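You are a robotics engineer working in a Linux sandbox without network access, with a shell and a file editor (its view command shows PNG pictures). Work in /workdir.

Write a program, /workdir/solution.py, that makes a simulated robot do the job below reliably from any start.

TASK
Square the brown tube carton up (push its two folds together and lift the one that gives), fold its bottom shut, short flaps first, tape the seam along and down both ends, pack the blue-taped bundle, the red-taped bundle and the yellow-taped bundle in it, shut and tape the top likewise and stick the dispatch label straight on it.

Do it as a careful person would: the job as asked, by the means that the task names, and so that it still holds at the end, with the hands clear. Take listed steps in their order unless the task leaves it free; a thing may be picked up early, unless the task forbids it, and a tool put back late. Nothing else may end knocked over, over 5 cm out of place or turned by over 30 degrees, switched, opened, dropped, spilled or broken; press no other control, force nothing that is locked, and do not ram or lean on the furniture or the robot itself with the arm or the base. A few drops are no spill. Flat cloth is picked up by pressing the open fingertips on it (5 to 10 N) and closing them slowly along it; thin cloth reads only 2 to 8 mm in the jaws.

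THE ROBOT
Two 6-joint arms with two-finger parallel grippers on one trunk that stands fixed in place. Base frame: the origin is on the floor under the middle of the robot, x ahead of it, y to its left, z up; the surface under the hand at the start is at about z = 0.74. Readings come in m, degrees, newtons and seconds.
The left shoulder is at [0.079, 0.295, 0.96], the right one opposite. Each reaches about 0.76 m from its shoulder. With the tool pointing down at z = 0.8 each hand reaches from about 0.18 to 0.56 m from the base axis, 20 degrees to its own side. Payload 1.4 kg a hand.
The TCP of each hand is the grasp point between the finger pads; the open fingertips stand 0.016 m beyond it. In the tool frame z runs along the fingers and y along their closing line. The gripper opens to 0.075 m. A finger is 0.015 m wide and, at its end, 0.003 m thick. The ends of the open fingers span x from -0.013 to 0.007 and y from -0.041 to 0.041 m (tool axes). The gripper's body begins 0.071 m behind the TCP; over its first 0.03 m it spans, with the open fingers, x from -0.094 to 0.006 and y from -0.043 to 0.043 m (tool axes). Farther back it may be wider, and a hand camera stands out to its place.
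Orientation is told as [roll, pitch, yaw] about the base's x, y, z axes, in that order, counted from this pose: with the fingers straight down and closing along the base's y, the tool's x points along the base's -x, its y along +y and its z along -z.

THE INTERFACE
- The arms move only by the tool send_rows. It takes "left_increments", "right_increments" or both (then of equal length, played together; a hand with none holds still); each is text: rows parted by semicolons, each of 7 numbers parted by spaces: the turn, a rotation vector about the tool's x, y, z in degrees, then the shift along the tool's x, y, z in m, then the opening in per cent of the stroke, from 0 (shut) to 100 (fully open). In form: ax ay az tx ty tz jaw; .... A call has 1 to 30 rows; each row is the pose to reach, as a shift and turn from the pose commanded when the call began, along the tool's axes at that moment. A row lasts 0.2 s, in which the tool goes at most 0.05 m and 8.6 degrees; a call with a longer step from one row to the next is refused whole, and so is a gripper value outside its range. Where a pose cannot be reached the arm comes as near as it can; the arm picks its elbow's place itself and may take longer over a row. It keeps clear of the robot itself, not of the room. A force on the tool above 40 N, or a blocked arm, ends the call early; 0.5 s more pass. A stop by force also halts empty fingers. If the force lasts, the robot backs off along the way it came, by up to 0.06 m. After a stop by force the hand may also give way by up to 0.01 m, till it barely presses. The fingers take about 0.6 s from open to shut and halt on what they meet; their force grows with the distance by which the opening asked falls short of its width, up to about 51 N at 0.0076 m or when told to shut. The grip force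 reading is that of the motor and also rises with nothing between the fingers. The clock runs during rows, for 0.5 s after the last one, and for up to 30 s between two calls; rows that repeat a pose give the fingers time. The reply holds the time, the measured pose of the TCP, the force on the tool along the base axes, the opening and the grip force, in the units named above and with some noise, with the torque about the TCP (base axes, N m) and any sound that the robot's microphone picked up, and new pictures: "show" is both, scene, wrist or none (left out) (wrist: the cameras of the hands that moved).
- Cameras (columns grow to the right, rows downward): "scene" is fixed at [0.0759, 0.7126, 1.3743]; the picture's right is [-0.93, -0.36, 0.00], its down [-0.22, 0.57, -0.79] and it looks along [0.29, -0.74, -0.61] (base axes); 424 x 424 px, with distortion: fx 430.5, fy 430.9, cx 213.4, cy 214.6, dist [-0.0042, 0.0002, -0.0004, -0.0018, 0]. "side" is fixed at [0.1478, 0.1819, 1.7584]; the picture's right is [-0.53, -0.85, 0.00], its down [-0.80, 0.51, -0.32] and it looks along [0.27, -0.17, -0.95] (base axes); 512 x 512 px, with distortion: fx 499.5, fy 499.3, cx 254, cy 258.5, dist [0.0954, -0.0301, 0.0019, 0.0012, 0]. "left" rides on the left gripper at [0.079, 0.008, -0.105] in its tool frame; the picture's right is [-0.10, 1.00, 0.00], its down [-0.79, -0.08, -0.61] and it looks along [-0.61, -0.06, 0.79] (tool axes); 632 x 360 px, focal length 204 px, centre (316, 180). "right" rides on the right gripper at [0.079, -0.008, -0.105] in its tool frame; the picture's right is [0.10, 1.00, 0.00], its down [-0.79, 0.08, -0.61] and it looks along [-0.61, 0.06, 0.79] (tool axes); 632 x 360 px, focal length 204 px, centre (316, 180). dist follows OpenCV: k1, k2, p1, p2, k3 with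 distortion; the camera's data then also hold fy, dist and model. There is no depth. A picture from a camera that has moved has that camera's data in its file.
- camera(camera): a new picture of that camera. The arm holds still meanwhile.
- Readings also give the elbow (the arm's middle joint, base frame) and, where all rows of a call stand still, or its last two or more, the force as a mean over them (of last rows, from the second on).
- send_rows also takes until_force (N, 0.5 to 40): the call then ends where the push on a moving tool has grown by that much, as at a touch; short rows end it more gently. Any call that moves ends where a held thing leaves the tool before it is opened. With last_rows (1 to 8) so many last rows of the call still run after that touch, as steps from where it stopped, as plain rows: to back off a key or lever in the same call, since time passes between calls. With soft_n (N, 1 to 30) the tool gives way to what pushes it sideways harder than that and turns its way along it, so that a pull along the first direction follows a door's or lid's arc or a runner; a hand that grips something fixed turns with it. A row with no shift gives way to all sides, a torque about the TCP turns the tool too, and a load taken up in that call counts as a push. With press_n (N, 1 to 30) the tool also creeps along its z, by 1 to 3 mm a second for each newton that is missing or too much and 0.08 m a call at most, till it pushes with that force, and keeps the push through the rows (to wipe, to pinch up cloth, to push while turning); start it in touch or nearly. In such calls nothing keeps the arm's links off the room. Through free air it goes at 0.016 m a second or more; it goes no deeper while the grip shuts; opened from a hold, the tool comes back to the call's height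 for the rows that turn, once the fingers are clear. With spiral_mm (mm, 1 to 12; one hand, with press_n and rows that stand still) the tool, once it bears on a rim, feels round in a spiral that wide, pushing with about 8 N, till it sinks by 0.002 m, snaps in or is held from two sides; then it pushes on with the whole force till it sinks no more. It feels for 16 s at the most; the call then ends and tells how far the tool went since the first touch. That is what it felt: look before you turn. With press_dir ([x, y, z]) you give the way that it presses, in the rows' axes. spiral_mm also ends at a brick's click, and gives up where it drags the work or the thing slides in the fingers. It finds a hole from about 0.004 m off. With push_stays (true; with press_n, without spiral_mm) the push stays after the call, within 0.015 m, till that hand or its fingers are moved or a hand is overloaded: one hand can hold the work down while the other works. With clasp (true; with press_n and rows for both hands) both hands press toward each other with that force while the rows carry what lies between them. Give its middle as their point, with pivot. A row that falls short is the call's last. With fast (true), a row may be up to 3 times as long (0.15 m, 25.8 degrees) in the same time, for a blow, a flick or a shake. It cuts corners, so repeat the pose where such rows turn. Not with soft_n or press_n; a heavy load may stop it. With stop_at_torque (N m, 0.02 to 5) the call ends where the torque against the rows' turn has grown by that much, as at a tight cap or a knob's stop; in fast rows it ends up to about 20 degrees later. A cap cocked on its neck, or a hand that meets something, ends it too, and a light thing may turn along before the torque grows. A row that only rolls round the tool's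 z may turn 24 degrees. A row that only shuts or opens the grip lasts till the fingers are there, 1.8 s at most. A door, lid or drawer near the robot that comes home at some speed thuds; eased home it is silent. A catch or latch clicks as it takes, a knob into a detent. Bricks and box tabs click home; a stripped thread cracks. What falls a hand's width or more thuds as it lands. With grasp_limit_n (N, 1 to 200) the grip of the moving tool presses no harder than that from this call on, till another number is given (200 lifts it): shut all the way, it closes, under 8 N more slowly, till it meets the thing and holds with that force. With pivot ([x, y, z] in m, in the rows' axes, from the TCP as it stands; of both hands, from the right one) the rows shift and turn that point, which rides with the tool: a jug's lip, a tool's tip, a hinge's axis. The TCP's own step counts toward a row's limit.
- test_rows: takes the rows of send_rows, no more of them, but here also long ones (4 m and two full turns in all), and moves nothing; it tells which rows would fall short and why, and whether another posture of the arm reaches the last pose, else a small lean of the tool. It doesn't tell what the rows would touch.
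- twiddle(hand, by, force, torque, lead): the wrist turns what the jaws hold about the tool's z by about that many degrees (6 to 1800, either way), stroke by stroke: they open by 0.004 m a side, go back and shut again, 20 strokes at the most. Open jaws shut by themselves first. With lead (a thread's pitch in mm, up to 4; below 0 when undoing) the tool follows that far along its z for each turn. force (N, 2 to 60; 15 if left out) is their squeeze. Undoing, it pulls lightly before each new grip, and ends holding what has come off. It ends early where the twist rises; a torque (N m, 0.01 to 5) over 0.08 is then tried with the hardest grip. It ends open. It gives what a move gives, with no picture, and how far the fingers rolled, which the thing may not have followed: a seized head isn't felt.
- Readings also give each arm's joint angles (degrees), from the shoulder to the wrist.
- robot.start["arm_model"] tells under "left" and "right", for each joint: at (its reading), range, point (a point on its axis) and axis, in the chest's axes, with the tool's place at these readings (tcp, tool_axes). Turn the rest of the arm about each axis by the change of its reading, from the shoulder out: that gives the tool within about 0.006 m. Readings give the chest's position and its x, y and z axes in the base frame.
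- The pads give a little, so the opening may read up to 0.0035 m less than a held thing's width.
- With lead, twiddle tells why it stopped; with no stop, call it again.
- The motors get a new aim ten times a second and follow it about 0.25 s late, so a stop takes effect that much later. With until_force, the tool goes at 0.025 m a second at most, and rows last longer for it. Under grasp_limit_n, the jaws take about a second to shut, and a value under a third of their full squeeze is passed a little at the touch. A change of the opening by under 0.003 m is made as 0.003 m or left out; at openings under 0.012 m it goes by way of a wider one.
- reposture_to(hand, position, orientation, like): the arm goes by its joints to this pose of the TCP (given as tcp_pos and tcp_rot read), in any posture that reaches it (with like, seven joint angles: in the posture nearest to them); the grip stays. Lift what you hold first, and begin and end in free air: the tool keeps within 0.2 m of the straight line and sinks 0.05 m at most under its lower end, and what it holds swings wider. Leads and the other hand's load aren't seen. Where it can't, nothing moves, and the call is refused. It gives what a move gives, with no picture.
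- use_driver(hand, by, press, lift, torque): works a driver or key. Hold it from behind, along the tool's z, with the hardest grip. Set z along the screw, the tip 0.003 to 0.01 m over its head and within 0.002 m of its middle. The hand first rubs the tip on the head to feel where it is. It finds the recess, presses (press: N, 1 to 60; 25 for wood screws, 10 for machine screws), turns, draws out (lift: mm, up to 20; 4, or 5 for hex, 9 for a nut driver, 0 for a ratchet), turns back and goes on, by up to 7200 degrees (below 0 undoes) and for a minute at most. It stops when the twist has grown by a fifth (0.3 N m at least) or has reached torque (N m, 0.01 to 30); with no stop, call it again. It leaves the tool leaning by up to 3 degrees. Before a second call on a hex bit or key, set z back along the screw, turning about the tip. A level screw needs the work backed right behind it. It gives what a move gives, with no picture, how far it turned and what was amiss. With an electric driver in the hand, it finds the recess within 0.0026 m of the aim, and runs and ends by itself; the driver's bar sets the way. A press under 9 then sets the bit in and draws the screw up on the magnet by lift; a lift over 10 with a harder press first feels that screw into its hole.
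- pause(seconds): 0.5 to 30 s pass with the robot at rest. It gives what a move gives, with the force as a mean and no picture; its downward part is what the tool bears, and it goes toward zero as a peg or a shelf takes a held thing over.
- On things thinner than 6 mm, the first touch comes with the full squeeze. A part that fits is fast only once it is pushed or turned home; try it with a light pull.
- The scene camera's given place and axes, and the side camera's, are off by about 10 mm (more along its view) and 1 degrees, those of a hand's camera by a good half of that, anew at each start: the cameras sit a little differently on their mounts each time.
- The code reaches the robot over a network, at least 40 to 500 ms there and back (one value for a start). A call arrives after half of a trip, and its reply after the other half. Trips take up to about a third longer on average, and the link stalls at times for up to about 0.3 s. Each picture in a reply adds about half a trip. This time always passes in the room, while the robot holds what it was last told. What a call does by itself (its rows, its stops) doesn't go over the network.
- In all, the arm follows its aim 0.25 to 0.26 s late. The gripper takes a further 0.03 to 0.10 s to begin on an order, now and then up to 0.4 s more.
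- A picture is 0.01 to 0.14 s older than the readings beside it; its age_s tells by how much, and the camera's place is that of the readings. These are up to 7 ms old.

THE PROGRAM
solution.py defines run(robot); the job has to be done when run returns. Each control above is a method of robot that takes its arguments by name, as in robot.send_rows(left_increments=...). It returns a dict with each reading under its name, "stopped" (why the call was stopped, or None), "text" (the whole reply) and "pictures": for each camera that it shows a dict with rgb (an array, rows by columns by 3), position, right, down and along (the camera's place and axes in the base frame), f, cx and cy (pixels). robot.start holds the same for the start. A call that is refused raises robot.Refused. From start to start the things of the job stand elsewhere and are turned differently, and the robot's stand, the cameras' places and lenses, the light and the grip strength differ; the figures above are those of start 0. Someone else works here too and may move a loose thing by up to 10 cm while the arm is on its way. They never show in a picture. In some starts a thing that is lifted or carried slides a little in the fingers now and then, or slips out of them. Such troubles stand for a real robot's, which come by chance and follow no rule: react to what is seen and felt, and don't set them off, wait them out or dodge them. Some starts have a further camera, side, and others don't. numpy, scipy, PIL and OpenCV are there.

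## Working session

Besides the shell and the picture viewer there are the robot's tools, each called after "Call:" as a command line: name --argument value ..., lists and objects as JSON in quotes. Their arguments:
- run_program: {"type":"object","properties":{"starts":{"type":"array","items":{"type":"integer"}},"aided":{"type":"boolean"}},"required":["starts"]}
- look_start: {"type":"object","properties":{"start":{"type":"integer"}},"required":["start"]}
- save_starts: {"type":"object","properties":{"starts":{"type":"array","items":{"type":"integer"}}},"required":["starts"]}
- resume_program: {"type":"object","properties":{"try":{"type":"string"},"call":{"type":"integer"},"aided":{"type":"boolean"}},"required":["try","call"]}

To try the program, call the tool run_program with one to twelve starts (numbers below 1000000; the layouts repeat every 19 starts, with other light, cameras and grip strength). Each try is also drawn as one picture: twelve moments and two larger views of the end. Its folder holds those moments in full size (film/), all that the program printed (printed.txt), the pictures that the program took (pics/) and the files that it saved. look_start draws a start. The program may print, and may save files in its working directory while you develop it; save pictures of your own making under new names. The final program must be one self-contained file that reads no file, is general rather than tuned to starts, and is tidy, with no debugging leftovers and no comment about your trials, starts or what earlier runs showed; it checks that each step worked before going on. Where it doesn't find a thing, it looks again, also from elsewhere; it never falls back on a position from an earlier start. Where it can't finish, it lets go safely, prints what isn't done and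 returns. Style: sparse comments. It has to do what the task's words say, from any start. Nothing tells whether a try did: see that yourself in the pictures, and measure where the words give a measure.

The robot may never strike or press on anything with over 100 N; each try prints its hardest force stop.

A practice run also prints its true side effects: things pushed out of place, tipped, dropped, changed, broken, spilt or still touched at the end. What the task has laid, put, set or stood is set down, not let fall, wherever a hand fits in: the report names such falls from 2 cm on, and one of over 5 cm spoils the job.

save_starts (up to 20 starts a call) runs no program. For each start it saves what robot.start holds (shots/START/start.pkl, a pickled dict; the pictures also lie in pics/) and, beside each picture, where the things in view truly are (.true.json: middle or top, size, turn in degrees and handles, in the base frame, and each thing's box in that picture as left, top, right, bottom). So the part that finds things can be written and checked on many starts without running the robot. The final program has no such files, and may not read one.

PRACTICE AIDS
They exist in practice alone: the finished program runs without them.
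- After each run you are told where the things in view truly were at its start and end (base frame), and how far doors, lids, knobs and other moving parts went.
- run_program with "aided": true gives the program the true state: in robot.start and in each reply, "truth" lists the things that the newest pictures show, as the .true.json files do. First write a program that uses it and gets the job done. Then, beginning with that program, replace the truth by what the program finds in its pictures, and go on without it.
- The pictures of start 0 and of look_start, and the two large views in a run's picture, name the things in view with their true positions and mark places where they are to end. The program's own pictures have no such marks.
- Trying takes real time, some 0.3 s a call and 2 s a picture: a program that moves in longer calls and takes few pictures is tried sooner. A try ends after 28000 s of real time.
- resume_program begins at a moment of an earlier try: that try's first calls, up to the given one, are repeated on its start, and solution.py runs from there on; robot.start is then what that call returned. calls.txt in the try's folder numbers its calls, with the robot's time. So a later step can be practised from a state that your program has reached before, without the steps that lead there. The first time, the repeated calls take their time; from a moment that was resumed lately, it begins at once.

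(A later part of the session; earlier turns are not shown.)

```bash
cd /workdir && sed -n 230,470p src/80_closing.py
```

```text
        ease = least(self.ease(arm, avoid=self.boxes["carton"], without=[GUN.name]) + 5, self.gun_room(self.carton, at.blend(goal, column(0.33, 0.66, 1))),
                     2 * self.stance("right", at @ grip, GUN.jaw).gap(Box(at, (-0.02, -0.043, 0), (0.09, 0.064, 0.056))) - 6)
        return SimpleNamespace(ease=ease, grip=grip, ready={"right": ((at @ grip).moved(z=0.05), GUN.jaw)})

    @plan(lean=(GUN_LEANS[0], 0, GUN_LEANS[-1]))
    def wielding(self, at, later, c):
        grip = gun_grip(True, c.lean)
        arm = self.stance("right", at.moved(z=column(0.08, 0)) @ grip, GUN.jaw)
        ease = least(self.ease(arm, avoid=self.boxes["carton"], without=[GUN.name]), np.interp(c.lean, GUN_LEANS, later))
        return SimpleNamespace(ease=ease, grip=grip, ready={"right": ((at @ grip).moved(z=0.06), GUN.jaw)})

    def turn_gun(self, goal):
        """Draws the gun along the table by its handle."""
        grip = self.grasp(GUN, self.turning, goal).grip
        at = self.at[GUN.name]
        self.hold("right", grip, GUN.balls, GUN.weight / 3)
        self.move(0.05, 20, right=at.blend(goal, np.linspace(0, 1, 5)) @ grip)
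        self.hold("right")
        self.exact(0.003, right=goal @ grip)
        self.lay(GUN, goal)

    def gun_spot(self, uses, yaw):
        wished = (*self.at[GUN.name].p[:2], yaw)
        return self.best_spot(uses, **{name: (low, wish, high) for (name, (low, high)), wish in zip(GUN_SPOTS.items(), wished)})

    def bring_gun(self, goal):
        """Where one draw will not do, it takes two."""
        at = self.at[GUN.name]
        direct = self.best(self.turning, at, goal).ease
        if direct < 0:
            halfway, ease = self.gun_spot(lambda via: [(self.turning, at, via), (self.turning, via, goal)], at.yaw)
            if ease > direct + 3:
                self.turn_gun(halfway)
        self.turn_gun(goal)

    def take_gun(self):
        """Taping needs the hand the other way round on the handle than the gun's place allows, so it is turned first."""
        at, later = self.at[GUN.name], [self.best(self.taping, self.carton, lean=lean).ease for lean in GUN_LEANS]
        ease = self.best(self.wielding, at, later).ease
        if ease < min(6, max(later) - 4):
            goal, better = self.gun_spot(lambda goal: [(self.turning, at, goal), (self.wielding, goal, later)], 65)
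            if better < 0:
                goal, better = self.gun_spot(lambda goal: [(self.turning, goal, goal), (self.wielding, goal, later)], 65)
            if max(ease, better) < 0 and not self.cramped:
                self.cramped = True
                raise Trouble("the carton leaves no room for the gun")
            if better > ease + 4:
                self.bring_gun(goal)
        self.lift(GUN, self.wielding, later)

    @plan(lean=(-12, 0, 12), astride_at=(0.05, 0.06, 0.085), astride_swing=(-25, 0, 25), astride_lean=(30, 40, 72),
          aside_at=(-0.05, 0.01, 0.04), aside_off=(0.02, 0.02, 0.045), aside_swing=(-25, 30, 85), aside_lean=(15, 35, 72))
    def taping(self, carton, c):
        frame, grip = carton.frame, self.grips.get(GUN.name) or gun_grip(True, c.lean)
        usual = self.grips.get(GUN.name) or gun_grip(True, np.mean(c.lean))
        held = np.column_stack([usual.inv() @ GUN.balls[:, :3], GUN.balls[:, 3]])

        def gun(x, z, tilt, y=0.0):
            return frame @ with_point(NOSE, vec(x, y, np.maximum(z, LOWEST + 0.006 * carton.sealed)), ry(-np.asarray(tilt)) @ GUN_UPRIGHT) @ grip

        def astride(z):
            off_middle = FLAP * (sin(carton.flaps[3]) - sin(carton.flaps[1])) / 2 * np.clip(z / 0.045, 0, 1)
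            return frame @ with_point(TIP, vec(c.astride_at, off_middle, z), aim(180 + c.astride_swing, c.astride_lean))

        def aside(z, out=0.0):
            return frame @ with_point(TIP, vec(c.aside_at, -np.maximum(c.aside_off, out), z), aim(90 + c.aside_swing, c.aside_lean))

        def orders_apart(holding, way, slant):
            x, z, tilt, along, down = [column(*values) for values in zip(*way)]
            right = strained("right", solve("right", gun(x, z, tilt))[0], toward(carton.at, along, 0, -down), usual.inv() @ NOSE)
            left = Stance("left", strained("left", solve("left", holding)[0], column(8, 16)[..., None, None] * toward(carton.at, slant, 0, -1)), 35)
            return *Stance("right", right, 29).apart(left), *left.gap(TRUNK[0])

        early = self.stance("right", gun(column(-0.175, -END, -0.122, -0.03), column(0, LOWEST, TOP, TOP), column(75, 75, 72, 70)), 29, held)
        late = self.stance("right", gun(column(-0.03, 0.04, 0.1, END + 0.008, END, END, END + 0.035), column(TOP, TOP, TOP, 0.004, LOWEST, LOWEST, -0.05),
                                        column(70, 55, 35, 30, 30, 57, 57)), 29, held)
        ease = least(self.ease(early, self.stance("left", astride(column(0.09, 0.005, 0.005, 0.03)), 50)),
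                     self.ease(late, self.stance("left", aside(column(0.04, 0.04, 0, 0, 0, 0, 0), column(0.085, 0.085, 0, 0, 0, 0, 0)))),
                     *orders_apart(astride(0.005), ONTO_THE_END[-1:] + ONTO_THE_TOP[-1:], 0),
                     *orders_apart(aside(0), OVER_THE_EDGE[:2] + ROUND_THE_EDGE[1:2] + DOWN_THE_END + CUTTING[1:2], BRACE))
        return SimpleNamespace(ease=ease, gun=gun, astride=astride, aside=aside, roller=grip.inv() @ NOSE,
                               ready={"right": (gun(-0.175, 0, 75), 0), "left": (astride(0.09), 100)})

    @plan(x=(0.3, 0.55, 0.75, 0), y=(-0.55, -0.25, 0.0, 0), yaw=(30, 65, 100, 0), **taping.ranges)
    def cramped_taping(self, carton, c):
        """Taping, together with a spot beside the carton from which to take the gun up."""
        at = spot(c.x, c.y, c.yaw)
        arm = self.stance("right", at.moved(z=column(0.08, 0)) @ gun_grip(True, c.lean), GUN.jaw)
        return SimpleNamespace(ease=least(self.taping(carton, c).ease, self.ease(arm, avoid=carton.boxes(), without=[GUN.name]), self.gun_room(carton, at)))

    def pressed(self, m, way):
        x, z, tilt, along, down = np.array(way, float).T
        y = np.where(np.hypot(along, down) > 2, *self.trim[::-1]) - self.off_seam
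        return pushing("right", m.gun(x, z, tilt, y), toward(self.carton.at, self.firmness * along, 0, -down), m.roller)

    def draw(self, m, way, speed=0.035):
        """Leads the roller along a way, steering out its sideways error. Gives the sounds: tape rips as it is laid, and snaps when cut or torn.

        An uncut strip would drag the carton along, so a stop does not end the way."""
        self.sounds = []
        for k, step in enumerate(way):
            hold = norm(self.felt("left"))
            try:
                self.move(speed, 15, right=self.pressed(m, [step]))
            except Trouble:
                self.stops += 1
                if self.stops > 4 or not self.holds(GUN):
                    raise
                self.settle(*HANDS)
                if hold > 3:
                    self.bear_down("left", max(3, 0.8 * hold), self.pressed(m, way[k:]))
                continue
            error = (self.carton.frame.inv() @ self.tool("right") @ m.roller)[1] + self.off_seam
            self.trim[int(np.hypot(*step[3:]) > 2)] -= np.clip(0.6 * error, -0.006, 0.006)
        return self.sounds

    def follow(self, m, axis, touched):
        """Takes the carton to be where the roller touches it: it may have slid or tilted, and the reckoning is a little off."""
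        error = (self.carton.frame.inv() @ self.tool("right") @ m.roller)[axis] - touched
        self.place(self.carton.but(at=self.carton.at.along(*np.clip(error, (-0.025, 0, -0.012), (0.05, 0, 0.012)) * np.eye(3)[axis])))
        return self.suited(self.taping, self.carton, m.c)

    def straddle(self, step, *given, **paths):
        """A step of the left hand is tried twice: the flaps may slip out from between its fingers, which stops a move but does no harm."""
        try:
            step(*given, **paths)
        except Trouble:
            self.settle(*HANDS)
            step(*given, **paths)

    def tape(self):
        """The left hand holds the long flaps down, then the carton, while the right draws the gun up, along and down."""
        self.take_gun()
        self.lay_tape()

    def start_strip(self, m):
        """The tape takes only where the roller is well in line with the seam."""
        usual = self.off_seam
        for self.off_seam in (usual, usual + 0.009, usual - 0.009):
            sounds = self.draw(m, ONTO_THE_END[:2]) + self.draw(m, ONTO_THE_END[2:], 0.022)
            if "rip" in sounds:
                return sounds
            self.draw(m, OFF_THE_END)
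        self.firmness = min(1.3, self.firmness + 0.1)
        raise Trouble("the tape does not take")

    def lay_tape(self):
        m, hold = self.prepare(self.taping), 14 if self.carton.sealed else 20
        self.check_grip(GUN)
        m = self.suited(self.taping, self.carton, m.c)
        fan = FANNING[self.strips % len(FANNING)]
        self.off_seam, self.trim, self.stops = OFF_SEAM + fan, np.zeros(2), 0
        for z, down, jaw in GATHERING if min(self.carton.flaps[1::2]) < 78 else [(0.012, 0, 35), (0.003, 5, 35)]:
            self.straddle(self.move, 0.05, jaw={"left": jaw}, left=pushing("left", m.astride(z), -down * UP))
        self.bear_down("left", hold, self.pressed(m, ONTO_THE_END), toward(self.carton.at, -BRACE))
        if (self.carton.frame.inv() @ self.tool("left") @ TIP)[2] > 0.011:
            raise Trouble("the long flaps are not down")
        foot, up = self.start_strip(m), self.draw(m, UP_THE_END, 0.02)
        m = self.follow(m, 0, -END)
        top = self.draw(m, ABOVE_THE_TOP[:1])
        m = self.follow(m, 0, -END)
        self.straddle(self.bear_down, "left", 12, self.pressed(m, ABOVE_THE_TOP + ONTO_THE_TOP))
        top += self.draw(m, ABOVE_THE_TOP[1:])
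        self.trim -= DRIFT
        top += self.draw(m, ONTO_THE_TOP)
        self.straddle(self.move, 0.1, left=[m.astride(0.01), m.astride(0.035).along(z=-0.012)])
        self.straddle(self.move, 0.15, jaw={"left": 0}, left=m.aside(0.04, 0.085))
        self.place(self.carton.but(flaps=SHUT))
        if not self.carton.sealed:
            self.inspect(["left"])
        self.off_seam += fan
        top += self.draw(self.suited(self.taping, self.carton, m.c), ONTO_THE_TOP[-1:] + ALONG_THE_TOP)
        m = self.follow(m, 2, TOP)
        self.straddle(self.move, 0.1, left=[m.aside(0.025), m.aside(0.008), pushing("left", m.aside(0.002), -4 * UP)])
        last, brace = ROUND_THE_EDGE + DOWN_THE_END + CUTTING, toward(self.carton.at, BRACE)
        self.straddle(self.bear_down, "left", hold, self.pressed(m, OVER_THE_EDGE + last), brace)
        top += self.draw(m, OVER_THE_EDGE)
        if norm(self.felt("left")) < 0.6 * hold:
            self.straddle(self.bear_down, "left", hold, self.pressed(m, OVER_THE_EDGE[-1:] + last), brace)
        self.trim[0] -= DRIFT
        down, tail = self.draw(m, ROUND_THE_EDGE, 0.03), self.draw(m, DOWN_THE_END, 0.02)
        cut = any("snap" in self.draw(m, [step]) for step in CUTTING)
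        self.draw(m, [(END, LOWEST, 52, 0, 0), (END + 0.035, LOWEST + 0.01, 57, 0, 0)])
        self.move(0.2, left=[m.aside(0.005), m.aside(0.05)])
        self.place(self.carton.but(at=spot(*self.carton.at.p[:2], self.carton.at.yaw)))
        laid = [part.count("rip") >= pieces for part, pieces in ((foot + up, 2), (top, 8), (down + tail, 2))]
        self.strip_whole = cut and all(laid) and "snap" not in up + top + down
        self.rest("left")
        self.lay(GUN, self.at[GUN.name])
        self.review(["left"], *self.guesses())
        if not self.taped():
            self.firmness, self.strips = min(1.3, self.firmness + 0.1), self.strips + 1
            raise Trouble("the tape does not run along the seam and down both ends")

    def taped(self):
        return self.strip_whole and min(self.carton.flaps) > 78

    def shut(self):
        left, near, right, far = self.carton.flaps
        if min(left, right) < 70:
            k = 2 if right < 25 else 0 if left < 25 else None
            leaning = [n for n, allowed in self.leaning.items() if self.carton.flaps[n] > allowed]
            if k is not None and leaning and max(near, far) < 25:
                hand = max(HANDS, key=lambda hand: self.best(self.spreading, self.carton, leaning[0], hand).ease)
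                if self.stands_well(lambda carton: [(self.spreading, carton, leaning[0], hand)], 0, **FOLDING_SPOTS):
                    self.spread(leaning[0], hand)
            elif k is not None and far < 15:
                if self.stands_well(lambda carton: [(self.creasing, carton, k)], 0, **FOLDING_SPOTS):
                    self.crease(k)
            elif self.stands_well(lambda carton: [(self.trapping, carton)], 2, **FOLDING_SPOTS):
                self.trap()
        elif min(near, far) < 15:
            k = 1 if near < far else 3
            hand = max(HANDS, key=lambda hand: self.best(self.rolling, self.carton, k, hand).ease)
            if self.stands_well(lambda carton: [(self.rolling, carton, k, hand)], 2, **FOLDING_SPOTS):
                self.roll_in(k, hand)
        elif self.stands_well(lambda carton: [(self.cramped_taping if self.cramped else self.taping, carton), (self.flattening, carton)], 5, **TAPING_SPOTS):
            self.flatten() if sin(near) + sin(far) < 1.38 else self.tape()

    def folding_spot(self, lying, hand, *more):
        def uses(at):
            upright = Carton(at, 90, OPEN, lying.sealed)
            return [*self.folding_uses(upright), (self.standing, lying, hand, at), *[(method, upright) for method in more]]

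        return self.best_spot(uses, **FOLDING_SPOTS)

    def raise_up(self, *more):
        if self.carton.corner < 68:
            return self.open_up()
        hand = "right" if self.best(self.grasping, self.carton, "right").ease > 5 else max(HANDS, key=lambda hand: self.best(self.grasping, self.carton, hand).ease)
        self.stand(hand, self.folding_spot(self.carton, hand, *more)[0])

    def stand_up(self, *more):
        self.persist(lambda: not isinstance(self.carton, Lying), lambda: self.raise_up(*more))

    def close(self):
        self.strips, self.strip_whole, self.cramped, self.firmness = 0, False, False, 1.1 if self.carton.sealed else 1.0
        self.leaning = dict.fromkeys((1, 3), 6.5 if self.carton.sealed else 3.4)
        self.persist(self.taped, self.shut, 8)
```

```bash
cd /workdir && cat src/20_arm.py | sed -n 1,182p
```

```text
# ---------------------------------------------------------------- the arms' build

HANDS = ("left", "right")
OTHER = {"left": "right", "right": "left"}
ROOT = {"left": vec(0.06, 0.3, 0.96), "right": vec(0.06, -0.3, 0.96)}
UPPER, FORE, FORE_BEND = 0.264, math.hypot(0.245, 0.06), math.atan2(0.06, 0.245)
WRIST_LINK, WRIST_TO_TCP = 0.074, vec(0.044, 0, 0.1663)
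LOW, HIGH = vec(-148, -88, 2, -88, -88, -118), vec(148, 118, 175, 88, 88, 118)
DOWN = np.diag([-1.0, 1.0, -1.0])
STROKE = 0.075

# Points of the tool: the fingertips, the fingers' straight edge, the camera's front.
TIP, EDGE, LENS = vec(-0.002, 0, 0.016), vec(0.007, 0, -0.012), vec(0.085, 0, -0.103)

STIFFNESS = np.radians([80, 80, 80, 11, 10, 10])
FRICTION_LAG = vec(0.2, 0.42, 0.1, 0.15, 0.17, 0.18)
LAG_SPREAD = vec(0.25, 0.45, 0.3, 0.3, 0.3, 0.3)
MOST_BEYOND = vec(0.115, 21.0)
LINK_GIVE = vec(0, 0.03, 0.02, 0.42, 0.45, 0.4)


def aim(yaw, lean=0.0, roll=0.0):
    """Fingers down with the camera behind them, leant toward the heading yaw, then rolled about themselves."""
    return rz(yaw) @ ry(-lean) @ DOWN @ rz(roll)


def with_point(point, place, R):
    """The tool's pose that has one of its points at a place."""
    return Pose(place - act(R, point), R)


def forward(hand, q):
    """The tool's pose, and a point and the axis of each joint."""
    R1 = rz(q[..., 0])
    R3 = R1 @ ry(q[..., 1] + q[..., 2] - 90)
    R4 = R3 @ ry(q[..., 3])
    R = R4 @ rz(q[..., 4]) @ rx(q[..., 5]) @ ry(90)
    shoulder = ROOT[hand] + 0.02 * R1[..., 0]
    elbow = shoulder + UPPER * (R1 @ ry(q[..., 1]))[..., 2]
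    knuckle = elbow + R3 @ vec(0.245, 0, 0.06)
    wrist = knuckle + WRIST_LINK * R4[..., 0]
    points = np.stack([shoulder - 0.02 * R1[..., 0], shoulder, elbow, knuckle, wrist, wrist], -2)
    axes = np.stack([R1[..., 2], R1[..., 1], R1[..., 1], R1[..., 1], R4[..., 2], R[..., 2]], -2)
    return Pose(wrist + R @ WRIST_TO_TCP, R), points, axes


def tool_at(hand, q):
    return forward(hand, q)[0]


def solve(hand, pose):
    """The joint angles for a pose, and the reach that is left."""
    wx, wy, wz = np.moveaxis(pose.p - pose.R @ WRIST_TO_TCP - ROOT[hand], -1, 0)
    q1 = np.arctan2(wy, wx)
    c, s = np.cos(q1), np.sin(q1)
    across = [c * pose.R[..., 1, k] - s * pose.R[..., 0, k] for k in range(3)]
    pitch = np.arctan2(-pose.R[..., 2, 2], c * pose.R[..., 0, 2] + s * pose.R[..., 1, 2])
    r = np.hypot(wx, wy) - 0.02 - WRIST_LINK * np.cos(pitch)
    z = wz + WRIST_LINK * np.sin(pitch)
    d = np.hypot(r, z)
    bend = np.arccos(np.clip((d * d - UPPER ** 2 - FORE ** 2) / (2 * UPPER * FORE), -1, 0.995))
    q2 = np.arctan2(r, z) - np.arctan2(FORE * np.sin(bend), UPPER + FORE * np.cos(bend))
    q3 = bend + FORE_BEND
    q = vec(q1, q2, q3, pitch - q2 - q3 + math.pi / 2, np.arcsin(np.clip(across[2], -1, 1)), np.arctan2(across[0], across[1]))
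    return wrap(np.degrees(q)), UPPER + FORE - 0.004 - d


def levers(hand, q, point):
    """The joint torques for a unit force along each base axis at a point of the tool."""
    tool, points, axes = forward(hand, q)
    return np.cross(axes, (tool @ point)[..., None, :] - points)


def strained(hand, q, force, point=TIP):
    return q + act(levers(hand, q, point), force) / STIFFNESS


def pushing(hand, pose, force, point=TIP):
    """The command under which the soft arm stands at this pose while it pushes with this force."""
    return tool_at(hand, strained(hand, solve(hand, pose)[0], force, point))


def sag(hand, q):
    """How far the links bend under their own weight, which the readings do not show."""
    tool, points, axes = forward(hand, q)
    middles = (points[..., 1:5, :] + points[..., 2:, :]) / 2
    centres = np.concatenate([middles, (tool @ vec(-0.03, 0, -0.1))[..., None, :]], -2)
    weights = np.triu(np.tile(vec(13.7, 9.8, 4.5, 3.9, 8.8), (6, 1)), -1)
    arms = np.cross(axes[..., None, :], centres[..., None, :, :] - points[..., None, :])[..., 2]
    return -(arms * weights).sum(-1) * LINK_GIVE


# ---------------------------------------------------------------- room to move

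FINGER = np.array([(-0.003, 0, 0.009, 0.007), (-0.008, 0.001, -0.008, 0.011), (-0.022, 0.004, -0.026, 0.014),
                   (-0.044, 0.008, -0.045, 0.015), (-0.010, 0.008, -0.050, 0.015), (-0.080, 0.013, -0.058, 0.012)])
HAND = np.array([(x, y, -0.086, 0.016) for x in (-0.079, -0.044, -0.009) for y in (-0.034, 0.034)]
                + [(-0.044, 0, -0.125, 0.034), (0.04, 0, -0.122, 0.01), (0.087, 0, -0.113, 0.019)])
WRIST = np.array([(0.074, 0, 0, 0.036), (0.08, 0, 0.03, 0.03), (0.071, 0, 0.065, 0.037)])
FOREARM = np.array([(0.248, 0, 0.057, 0.05), (0.2, 0, 0.062, 0.043), (0.15, 0, 0.066, 0.037), (0.1, 0, 0.06, 0.038), (0.032, 0, 0.054, 0.066)])
UPPER_ARM = np.array([(0, 0, 0.26, 0.047), (0, 0, 0.18, 0.058), (0, 0, 0.1, 0.055), (0, 0, 0.03, 0.06)])
FINGERS, GRIPPER = 2 * len(FINGER), 2 * len(FINGER) + len(HAND)
NOTHING = np.zeros((0, 4))
ARM_GAP = 0.008
SWEEP = vec(7, 7, 6, 4.5, 3.5, 2)
TABLE_TOP = Box(Pose(), (-1, -2, TABLE - 1), (2, 2, TABLE))
TRUNK = [Box(Pose(), (-0.06, -0.41, 0.775), (0.18, 0.41, 0.835)), Box(Pose(), (-0.082, -0.035, 0.8), (-0.012, 0.035, 1.8))] + [
    Box(Pose(root), (-0.057, -0.057, -0.13), (0.057, 0.057, 0.048)) for root in ROOT.values()]
# The robot keeps its arms farther off the top of its beam than off the front.
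GUARDED = [Box(Pose(), (-0.06, -0.41, 0.775), (0.16, 0.41, 0.862)), *TRUNK]


class Stance:
    """An arm at some joint angles, as balls that fill its fingers, its hand, what it holds and its links."""

    def __init__(self, hand, q, jaw=0.0, held=NOTHING, reach=1.0):
        self.hand, self.q, self.reach = hand, q, reach
        tool, points, _ = forward(hand, q)
        finger, base = FINGER + vec(0, jaw * STROKE / 200, 0, 0), rz(q[..., 0])
        links = [(tool.p, tool.R, np.vstack([finger, finger * vec(1, -1, 1, 1), HAND, held])),
                 (points[..., 3, :], base @ ry(q[..., 1:4].sum(-1) - 90), WRIST),
                 (points[..., 2, :], base @ ry(q[..., 1:3].sum(-1) - 90), FOREARM), (points[..., 1, :], base @ ry(q[..., 1]), UPPER_ARM)]
        centres = np.concatenate([p[..., None, :] + balls[:, :3] @ flip(R) for p, R, balls in links], -2)
        self.centres = np.moveaxis(np.ascontiguousarray(np.moveaxis(centres, -1, 0), np.float32), 0, -1)
        self.radii = np.float32(np.concatenate([balls[:, 3] for _, _, balls in links]))

    def gap(self, box, first=0):
        return 1000 * (box.distance(self.centres[..., first:-3, :]) - self.radii[first:-3]).min(-1)

    def apart(self, other):
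        a, b = np.ascontiguousarray(self.centres), other.centres
        gaps = -2 * a @ np.ascontiguousarray(flip(b))
        gaps += (a * a).sum(-1)[..., None] + 1e-6
        gaps += (b * b).sum(-1)[..., None, :]
        np.sqrt(gaps, out=gaps)
        gaps -= self.radii[:, None] + other.radii
        return 1000 * (gaps.reshape(*gaps.shape[:-2], -1).min(-1) - ARM_GAP)


def route(clearance, a, b, gap):
    """Joint angles that lead from a to b clear of everything, or None. A tree of short legs grows from each end."""
    rng, ends = np.random.default_rng(gap), [(q, clearance(q) - 2) for q in (a, b)]

    def far(u, v):
        return norm((u - v) * SWEEP)

    def free(q):
        return clearance(q) > np.minimum(gap, np.minimum(*[there + 0.1 * far(q, end) for end, there in ends]))

    def open_between(u, v):
        return free(np.linspace(u, v, 2 + int(far(u, v) / 6))).all()

    def back(nodes, parents, k):
        return [nodes[k], *back(nodes, parents, parents[k])] if k else [nodes[0]]

    def tightened(way):
        ahead, way = [point for u, v in zip(way, way[1:]) for point in ((u + v) / 2, v)], way[:1]
        while ahead:
            skip = next((n for n in range(len(ahead) - 1, 0, -1) if open_between(way[-1], ahead[n])), 0)
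            way, ahead = [*way, ahead[skip]], ahead[skip + 1:]
        return way

    if open_between(a, b):
        return [a, b]
    trees = [(a[None], [0]), (b[None], [0])]
    for step in range(160):
        (nodes, parents), (others, _) = trees[step % 2], trees[1 - step % 2]
        wanted = np.arange(len(others))[-16:]
        strays = np.vstack([nodes, others])[rng.integers(len(nodes) + len(others), size=32)] + rng.normal(size=(32, 6)) * rng.choice((30, 90), (32, 1)) / SWEEP
        aims = np.vstack([others[wanted], strays])
        nearest = far(aims[:, None], nodes).argmin(1)
        length = far(aims, nodes[nearest])
        legs = nodes[nearest] + (aims - nodes[nearest]) * (np.minimum(1, 90 / (length + 1e-9)) * column(*np.arange(1, 16) / 15))[..., None]
        reached = np.cumprod(free(legs), 0).sum(0)
        for k in np.flatnonzero(((reached == 15) & (length < 90))[:len(wanted)]):
            way = back(nodes, parents, nearest[k])[::-1] + back(*trees[1 - step % 2], wanted[k])
            return tightened(tightened(tightened(way)[::-1])[::-1])[::-1 if step % 2 else 1]
        grown = np.flatnonzero(reached > 2)
        trees[step % 2] = np.vstack([nodes, legs[reached[grown] - 1, grown]]), [*parents, *nearest[grown]]
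    return None
```

```bash
cd /workdir && cat src/30_motion.py; sed -n 1,200p dev/dev.py
```

```text
# ---------------------------------------------------------------- motion

class Arms:
    """Moves the arms in true coordinates: the joints' offsets are taken off orders and put on readings."""

    def __init__(self, robot):
        self.robot, self.reply = robot, robot.start
        self.offset = {hand: np.zeros(6) for hand in HANDS}
        self.told = {hand: self.reading(hand) for hand in HANDS}
        self.jaw = {hand: min(100.0, 100 * self.width(hand) / STROKE) for hand in HANDS}
        self.held = {hand: NOTHING for hand in HANDS}
        self.load = {hand: (0.0, TIP) for hand in HANDS}
        self.adrift, self.sounds, self.beyond = set(HANDS), [], MOST_BEYOND
        self.boxes = {"trunk": GUARDED}

    def reading(self, hand):
        R = Rotation.from_euler("xyz", self.reply[hand + "_tcp_rot"], degrees=True).as_matrix()
        return Pose(self.reply[hand + "_tcp_pos"], R @ DOWN)

    def width(self, hand):
        return self.reply[hand + "_width"]

    def true_joints(self, hand, pose):
        q = solve(hand, pose)[0] + self.offset[hand]
        return q + sag(hand, q)

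    def hold(self, hand, grip=Pose(), balls=NOTHING, weight=0.0):
        """Notes what the hand carries: the tool's pose and some balls, both in the thing's axes."""
        self.held[hand] = np.column_stack([grip.inv() @ balls[:, :3], balls[:, 3]])
        self.load[hand] = (weight, grip.inv() @ vec(0, 0, 0.025))

    def give(self, hand, q):
        weight, middle = self.load[hand]
        return act(levers(hand, q, middle), weight * UP) / STIFFNESS

    def orders(self, hand, path):
        """What to command for a path; each joint is aimed a little beyond its goal, to make up for its friction."""
        before, lag = self.true_joints(hand, self.reading(hand)), 0.0
        for q in [solve(hand, pose)[0] for part in path for pose in part.listed()]:
            before, lag = q, np.clip(lag + 6 * (q - before), -1, 1)
            yield tool_at(hand, np.clip(q + lag * FRICTION_LAG + self.give(hand, q) - sag(hand, q) - self.offset[hand], LOW + 0.5, HIGH - 0.5))

    def tool(self, hand):
        return tool_at(hand, self.true_joints(hand, self.reading(hand)))

    def aimed_joints(self, hand):
        q = self.true_joints(hand, self.told[hand])
        return q - self.give(hand, q)

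    def aimed(self, hand):
        return tool_at(hand, self.aimed_joints(hand))

    def felt(self, hand, point=TIP):
        """The force with which that point of the tool pushes, from how far the joints give."""
        q = self.true_joints(hand, self.reading(hand))
        give = (self.aimed_joints(hand) - q) / LAG_SPREAD
        return np.linalg.lstsq(levers(hand, q, point) / (STIFFNESS * LAG_SPREAD)[:, None], give, rcond=None)[0]

    def stance(self, hand, pose=None, jaw=0.0, held=NOTHING):
        if pose is None:
            return Stance(hand, self.true_joints(hand, self.reading(hand)), self.jaw[hand], self.held[hand])
        q, reach = solve(hand, pose)
        return Stance(hand, q, jaw, held, reach)

    def obstacles(self, *without):
        return [box for name, group in self.boxes.items() if name not in without for box in group]

    def ease(self, *stances, beside=None, touch=(), avoid=(), without=()):
        """The least gap in mm, where a degree to a joint's limit counts as three; the fingers may touch some boxes."""
        boxes = self.obstacles("carton", *without)
        scores = [stances[0].apart(other) for other in (*stances[1:], beside) if other]
        for s in stances:
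            q = s.q - self.offset[s.hand]
            scores += [5 + 3 * np.minimum(q - LOW, HIGH - q).min(-1), 4 + 1500 * s.reach]
            scores += [s.gap(box) for box in (*boxes, *avoid)] + [s.gap(box, FINGERS) for box in (TABLE_TOP, *touch)]
        return least(*scores)

    def send(self, rows, again=2, **options):
        count = len(next(iter(rows.values())))
        for first in range(0, count, 30):
            parts, texts = {hand: todo[first:first + 30] for hand, todo in rows.items()}, {}
            for hand, part in parts.items():
                steps = self.told[hand].inv() @ stacked([pose for pose, _ in part])
                texts[hand + "_increments"] = ";".join("%.3f %.3f %.3f %.5f %.5f %.5f %.1f" % (*turn, *shift, jaw)
                                                       for turn, shift, (_, jaw) in zip(rotvec(steps.R), steps.p, part))
            self.reply = self.robot.send_rows(**texts, **options)
            self.sounds += re.findall(r"\w+", "".join(re.findall("heard:(.*)", self.reply["text"])))
            for hand, part in parts.items():
                self.told[hand], self.jaw[hand] = part[-1]
            if self.reply["stopped"] or "out of reach" in self.reply["text"]:
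                self.told.update({hand: self.reading(hand) for hand in rows})
                self.adrift.update(HANDS)
                if "robot's body" in self.reply["text"] and self.boxes["trunk"][0].half[0] < GUARDED[0].half[0] + 0.01:
                    self.boxes["trunk"] = [Box(box.pose, -box.half - 0.004, box.half + 0.004) for box in self.boxes["trunk"]]
                stop = re.search(r"row (\d+) \((\w+) hand\): the (force|held thing)", self.reply["stopped"] or "")
                if again and stop and (stop[2] not in rows if stop[3] == "force" else self.jaw[stop[2]] > 20):
                    return self.carry_on({hand: todo[first + int(stop[1]) - 1:] for hand, todo in rows.items()}, again - 1, **options)
                raise Trouble("a move was cut short (%s)" % (self.reply["stopped"] or "out of reach"))

    def carry_on(self, rows, again, **options):
        """A jolt on a hand that holds something down, or card that slips from open fingers, relaxes both arms; they take their orders up again."""
        orders = {hand: [rows[hand][0][0] if hand in rows else self.told[hand]] for hand in HANDS}
        self.told = {hand: self.reading(hand) for hand in HANDS}
        self.send(self.rows(orders, 0.06, 20), again)
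        self.send(rows, again, **options)

    def rows(self, orders, speed, turn, jaw=None):
        paths, rows = {hand: [self.told[hand], *path] for hand, path in orders.items()}, {hand: [] for hand in orders}
        for k in range(1, max(map(len, paths.values()))):
            legs = {hand: (path[min(k, len(path)) - 1], path[min(k, len(path) - 1)]) for hand, path in paths.items()}
            far, turned = np.max([a.gap(b) for a, b in legs.values()], 0)
            count = max(1, math.ceil(5 * max(far / speed, turned / turn)))
            for hand, (a, b) in legs.items():
                opening = (jaw or {}).get(hand, self.jaw[hand])
                rows[hand] += [(pose, opening) for pose in a.blend(b, np.arange(1, count + 1) / count).listed()]
        return rows

    def move(self, speed=0.1, turn=30.0, jaw=None, **paths):
        """The hands pass their poses in step."""
        self.send(self.rows({hand: self.orders(hand, path if isinstance(path, list) else [path]) for hand, path in paths.items()}, speed, turn, jaw))

    def grip(self, hand, jaw, force=200):
        if jaw != self.jaw[hand]:
            self.send({hand: [(self.told[hand], jaw)]}, grasp_limit_n=force)

    def exact(self, tolerance=0.0012, speed=0.05, **poses):
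        """Brings the tools closely to their poses in free air."""
        for _ in range(3):
            if poses:
                self.move(speed, **poses)
            poses = {hand: pose for hand, pose in poses.items() if (np.abs(self.tool(hand).p - pose.p) > tolerance).any()}

    def feel_table(self, **poses):
        """Presses fingertips lightly on the table. Gives for each hand how much higher than reckoned it meets it."""
        self.move(0.05, **{hand: [pose.moved(z=0.008), pushing(hand, pose, -3 * UP)] for hand, pose in poses.items()})
        errors = {hand: (self.tool(hand) @ TIP - pose @ TIP)[2] for hand, pose in poses.items()}
        return {hand: error if -0.007 < error < 0.014 else 0.0 for hand, error in errors.items()}

    def bear_down(self, hand, most, beside=None, slant=0.0):
        """Presses where the fingers stand, as hard as the soft arm can without counting as blocked or as about to meet the robot.

        The robot judges both by the commanded poses; beside is the other hand's path meanwhile."""
        def commanded(hand, path):
            return stacked(list(self.orders(hand, [path])))

        pushes = pushing(hand, self.tool(hand), np.arange(3, most + 0.1, 0.5)[:, None] * (slant - UP))
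        orders = commanded(hand, pushes)
        arm = self.stance(hand, Pose(orders.p[:, None], orders.R[:, None]), self.jaw[hand])
        gaps = [arm.gap(box) for box in self.boxes["trunk"]] + ([arm.apart(self.stance(OTHER[hand], commanded(OTHER[hand], beside), 30))] if beside else [])
        allowed = (np.transpose(self.reading(hand).gap(orders)) < self.beyond).all(1) & (np.hstack(gaps).min(1) > 2)
        try:
            self.move(0.08, **{hand: pushes.listed()[max(0, np.cumprod(allowed).sum() - 1)]})
        except Trouble:
            self.beyond = 0.92 * self.beyond
            raise

    def settle(self, *hands):
        """After a stop the commanded pose is known only roughly; an absolute order settles it."""
        for hand in hands:
            self.told[hand] = self.reading(hand)
            try:
                self.reply = self.robot.reposture_to(hand=hand, position=list(self.reply[hand + "_tcp_pos"]),
                                                     orientation=list(self.reply[hand + "_tcp_rot"]),
                                                     like=list(self.reply[hand + "_joint angles"]))
                self.adrift.discard(hand)
            except self.robot.Refused:
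                pass

    def go(self, hand, goal, speed=0.24, without=()):
        """Travels to a pose round whatever is in the way."""
        if hand in self.adrift:
            self.settle(hand)
        other = self.stance(OTHER[hand])
        boxes = [TABLE_TOP, *self.obstacles(*without)]

        def clearance(q):
            s, read = Stance(hand, q, self.jaw[hand], self.held[hand]), q - self.offset[hand]
            return np.min([6 * np.minimum(read - LOW, HIGH - read).min(-1), s.apart(other)] + [s.gap(box) for box in boxes], 0)

        for gap in (25, 12, 4):
            way = route(clearance, self.stance(hand).q, solve(hand, goal)[0], gap)
            if way:
                break
        else:
            raise Trouble("no way for the %s hand" % hand)
        poses, speed = [], min(speed, 0.15) if self.load[hand][0] else speed
        for a, b in zip(way, way[1:]):
            fine = np.linspace(a, b, 21)
            far, turned = 20 * np.max(tool_at(hand, fine[:-1]).gap(tool_at(hand, fine[1:])), 1)
            count = max(1, math.ceil(max(far / 0.19, turned / 33) / speed))
            poses += [tool_at(hand, np.linspace(a, b, count + 1)[1:]), tool_at(hand, b)]
        self.move(0.245, 42, **{hand: poses[:-1]})


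# ======================= development aids
import pickle, time, sys, zlib, base64
np.set_printoptions(precision=3, suppress=True, linewidth=200)
TRUTH = {}
STD = ("time_s", "left_", "right_", "chest ", "left joints allow", "right joints allow", "stops so far", "taken")
class Spy:
    def __init__(self, robot, n=0):
        self.r = robot; self.start = robot.start; self.Refused = robot.Refused; self.n = n; self.t = 0; self.eat(robot.start)
    def eat(self, r):
        t = r.get("truth") or []
        if isinstance(t, dict): t = t.get("things", t)
        for x in t: TRUTH[x["name"]] = dict(x, n=self.n)
        self.t = r.get("time_s", self.t)
    def __getattr__(self, name):
        f = getattr(self.r, name)
        def g(**kw):
            self.n += 1
            try: r = f(**kw)
            except self.Refused as e: log("   <%d %s> REFUSED %s" % (self.n, name, e)); raise
            self.eat(r)
            extra = [l for l in r["text"].split("\n") if l and not l.startswith(STD)]
            if extra: log("   <%d %s> %s" % (self.n, name, " | ".join(extra)[:130]))
            return r
        return g
def log(*a):
    with open("log.txt", "a") as f: print(*a, file=f)
def show(P):
    return "(%.4f %.4f %.4f|%.1f)" % (*P.p, P.yaw)
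def state_of(job):
    return {k: v for k, v in job.__dict__.items() if k not in ("robot", "reply", "first_views", "views")}
def plain(views):
    return [{k: v for k, v in view.__dict__.items() if k not in ("rgb", "tints", "front")} for view in views]
def pack(o):
    if isinstance(o, (Pose, Box)) or type(o).__name__ in ("Carton", "Lying"): return ("@", type(o).__name__, pack(o.__dict__))
    if isinstance(o, dict): return {k: pack(v) for k, v in o.items()}
    if isinstance(o, list): return [pack(v) for v in o]
    return o
def unpack(o):
    if isinstance(o, tuple) and len(o) == 3 and isinstance(o[0], str) and o[0] == "@":
        x = object.__new__(globals()[o[1]]); x.__dict__.update(unpack(o[2])); return x
    if isinstance(o, dict): return {k: unpack(v) for k, v in o.items()}
    if isinstance(o, list): return [unpack(v) for v in o]
    return o
def save(name, o): pickle.dump(pack(o), open(name, "wb"))
def load(name): return unpack(pickle.load(open(name, "rb")))
```

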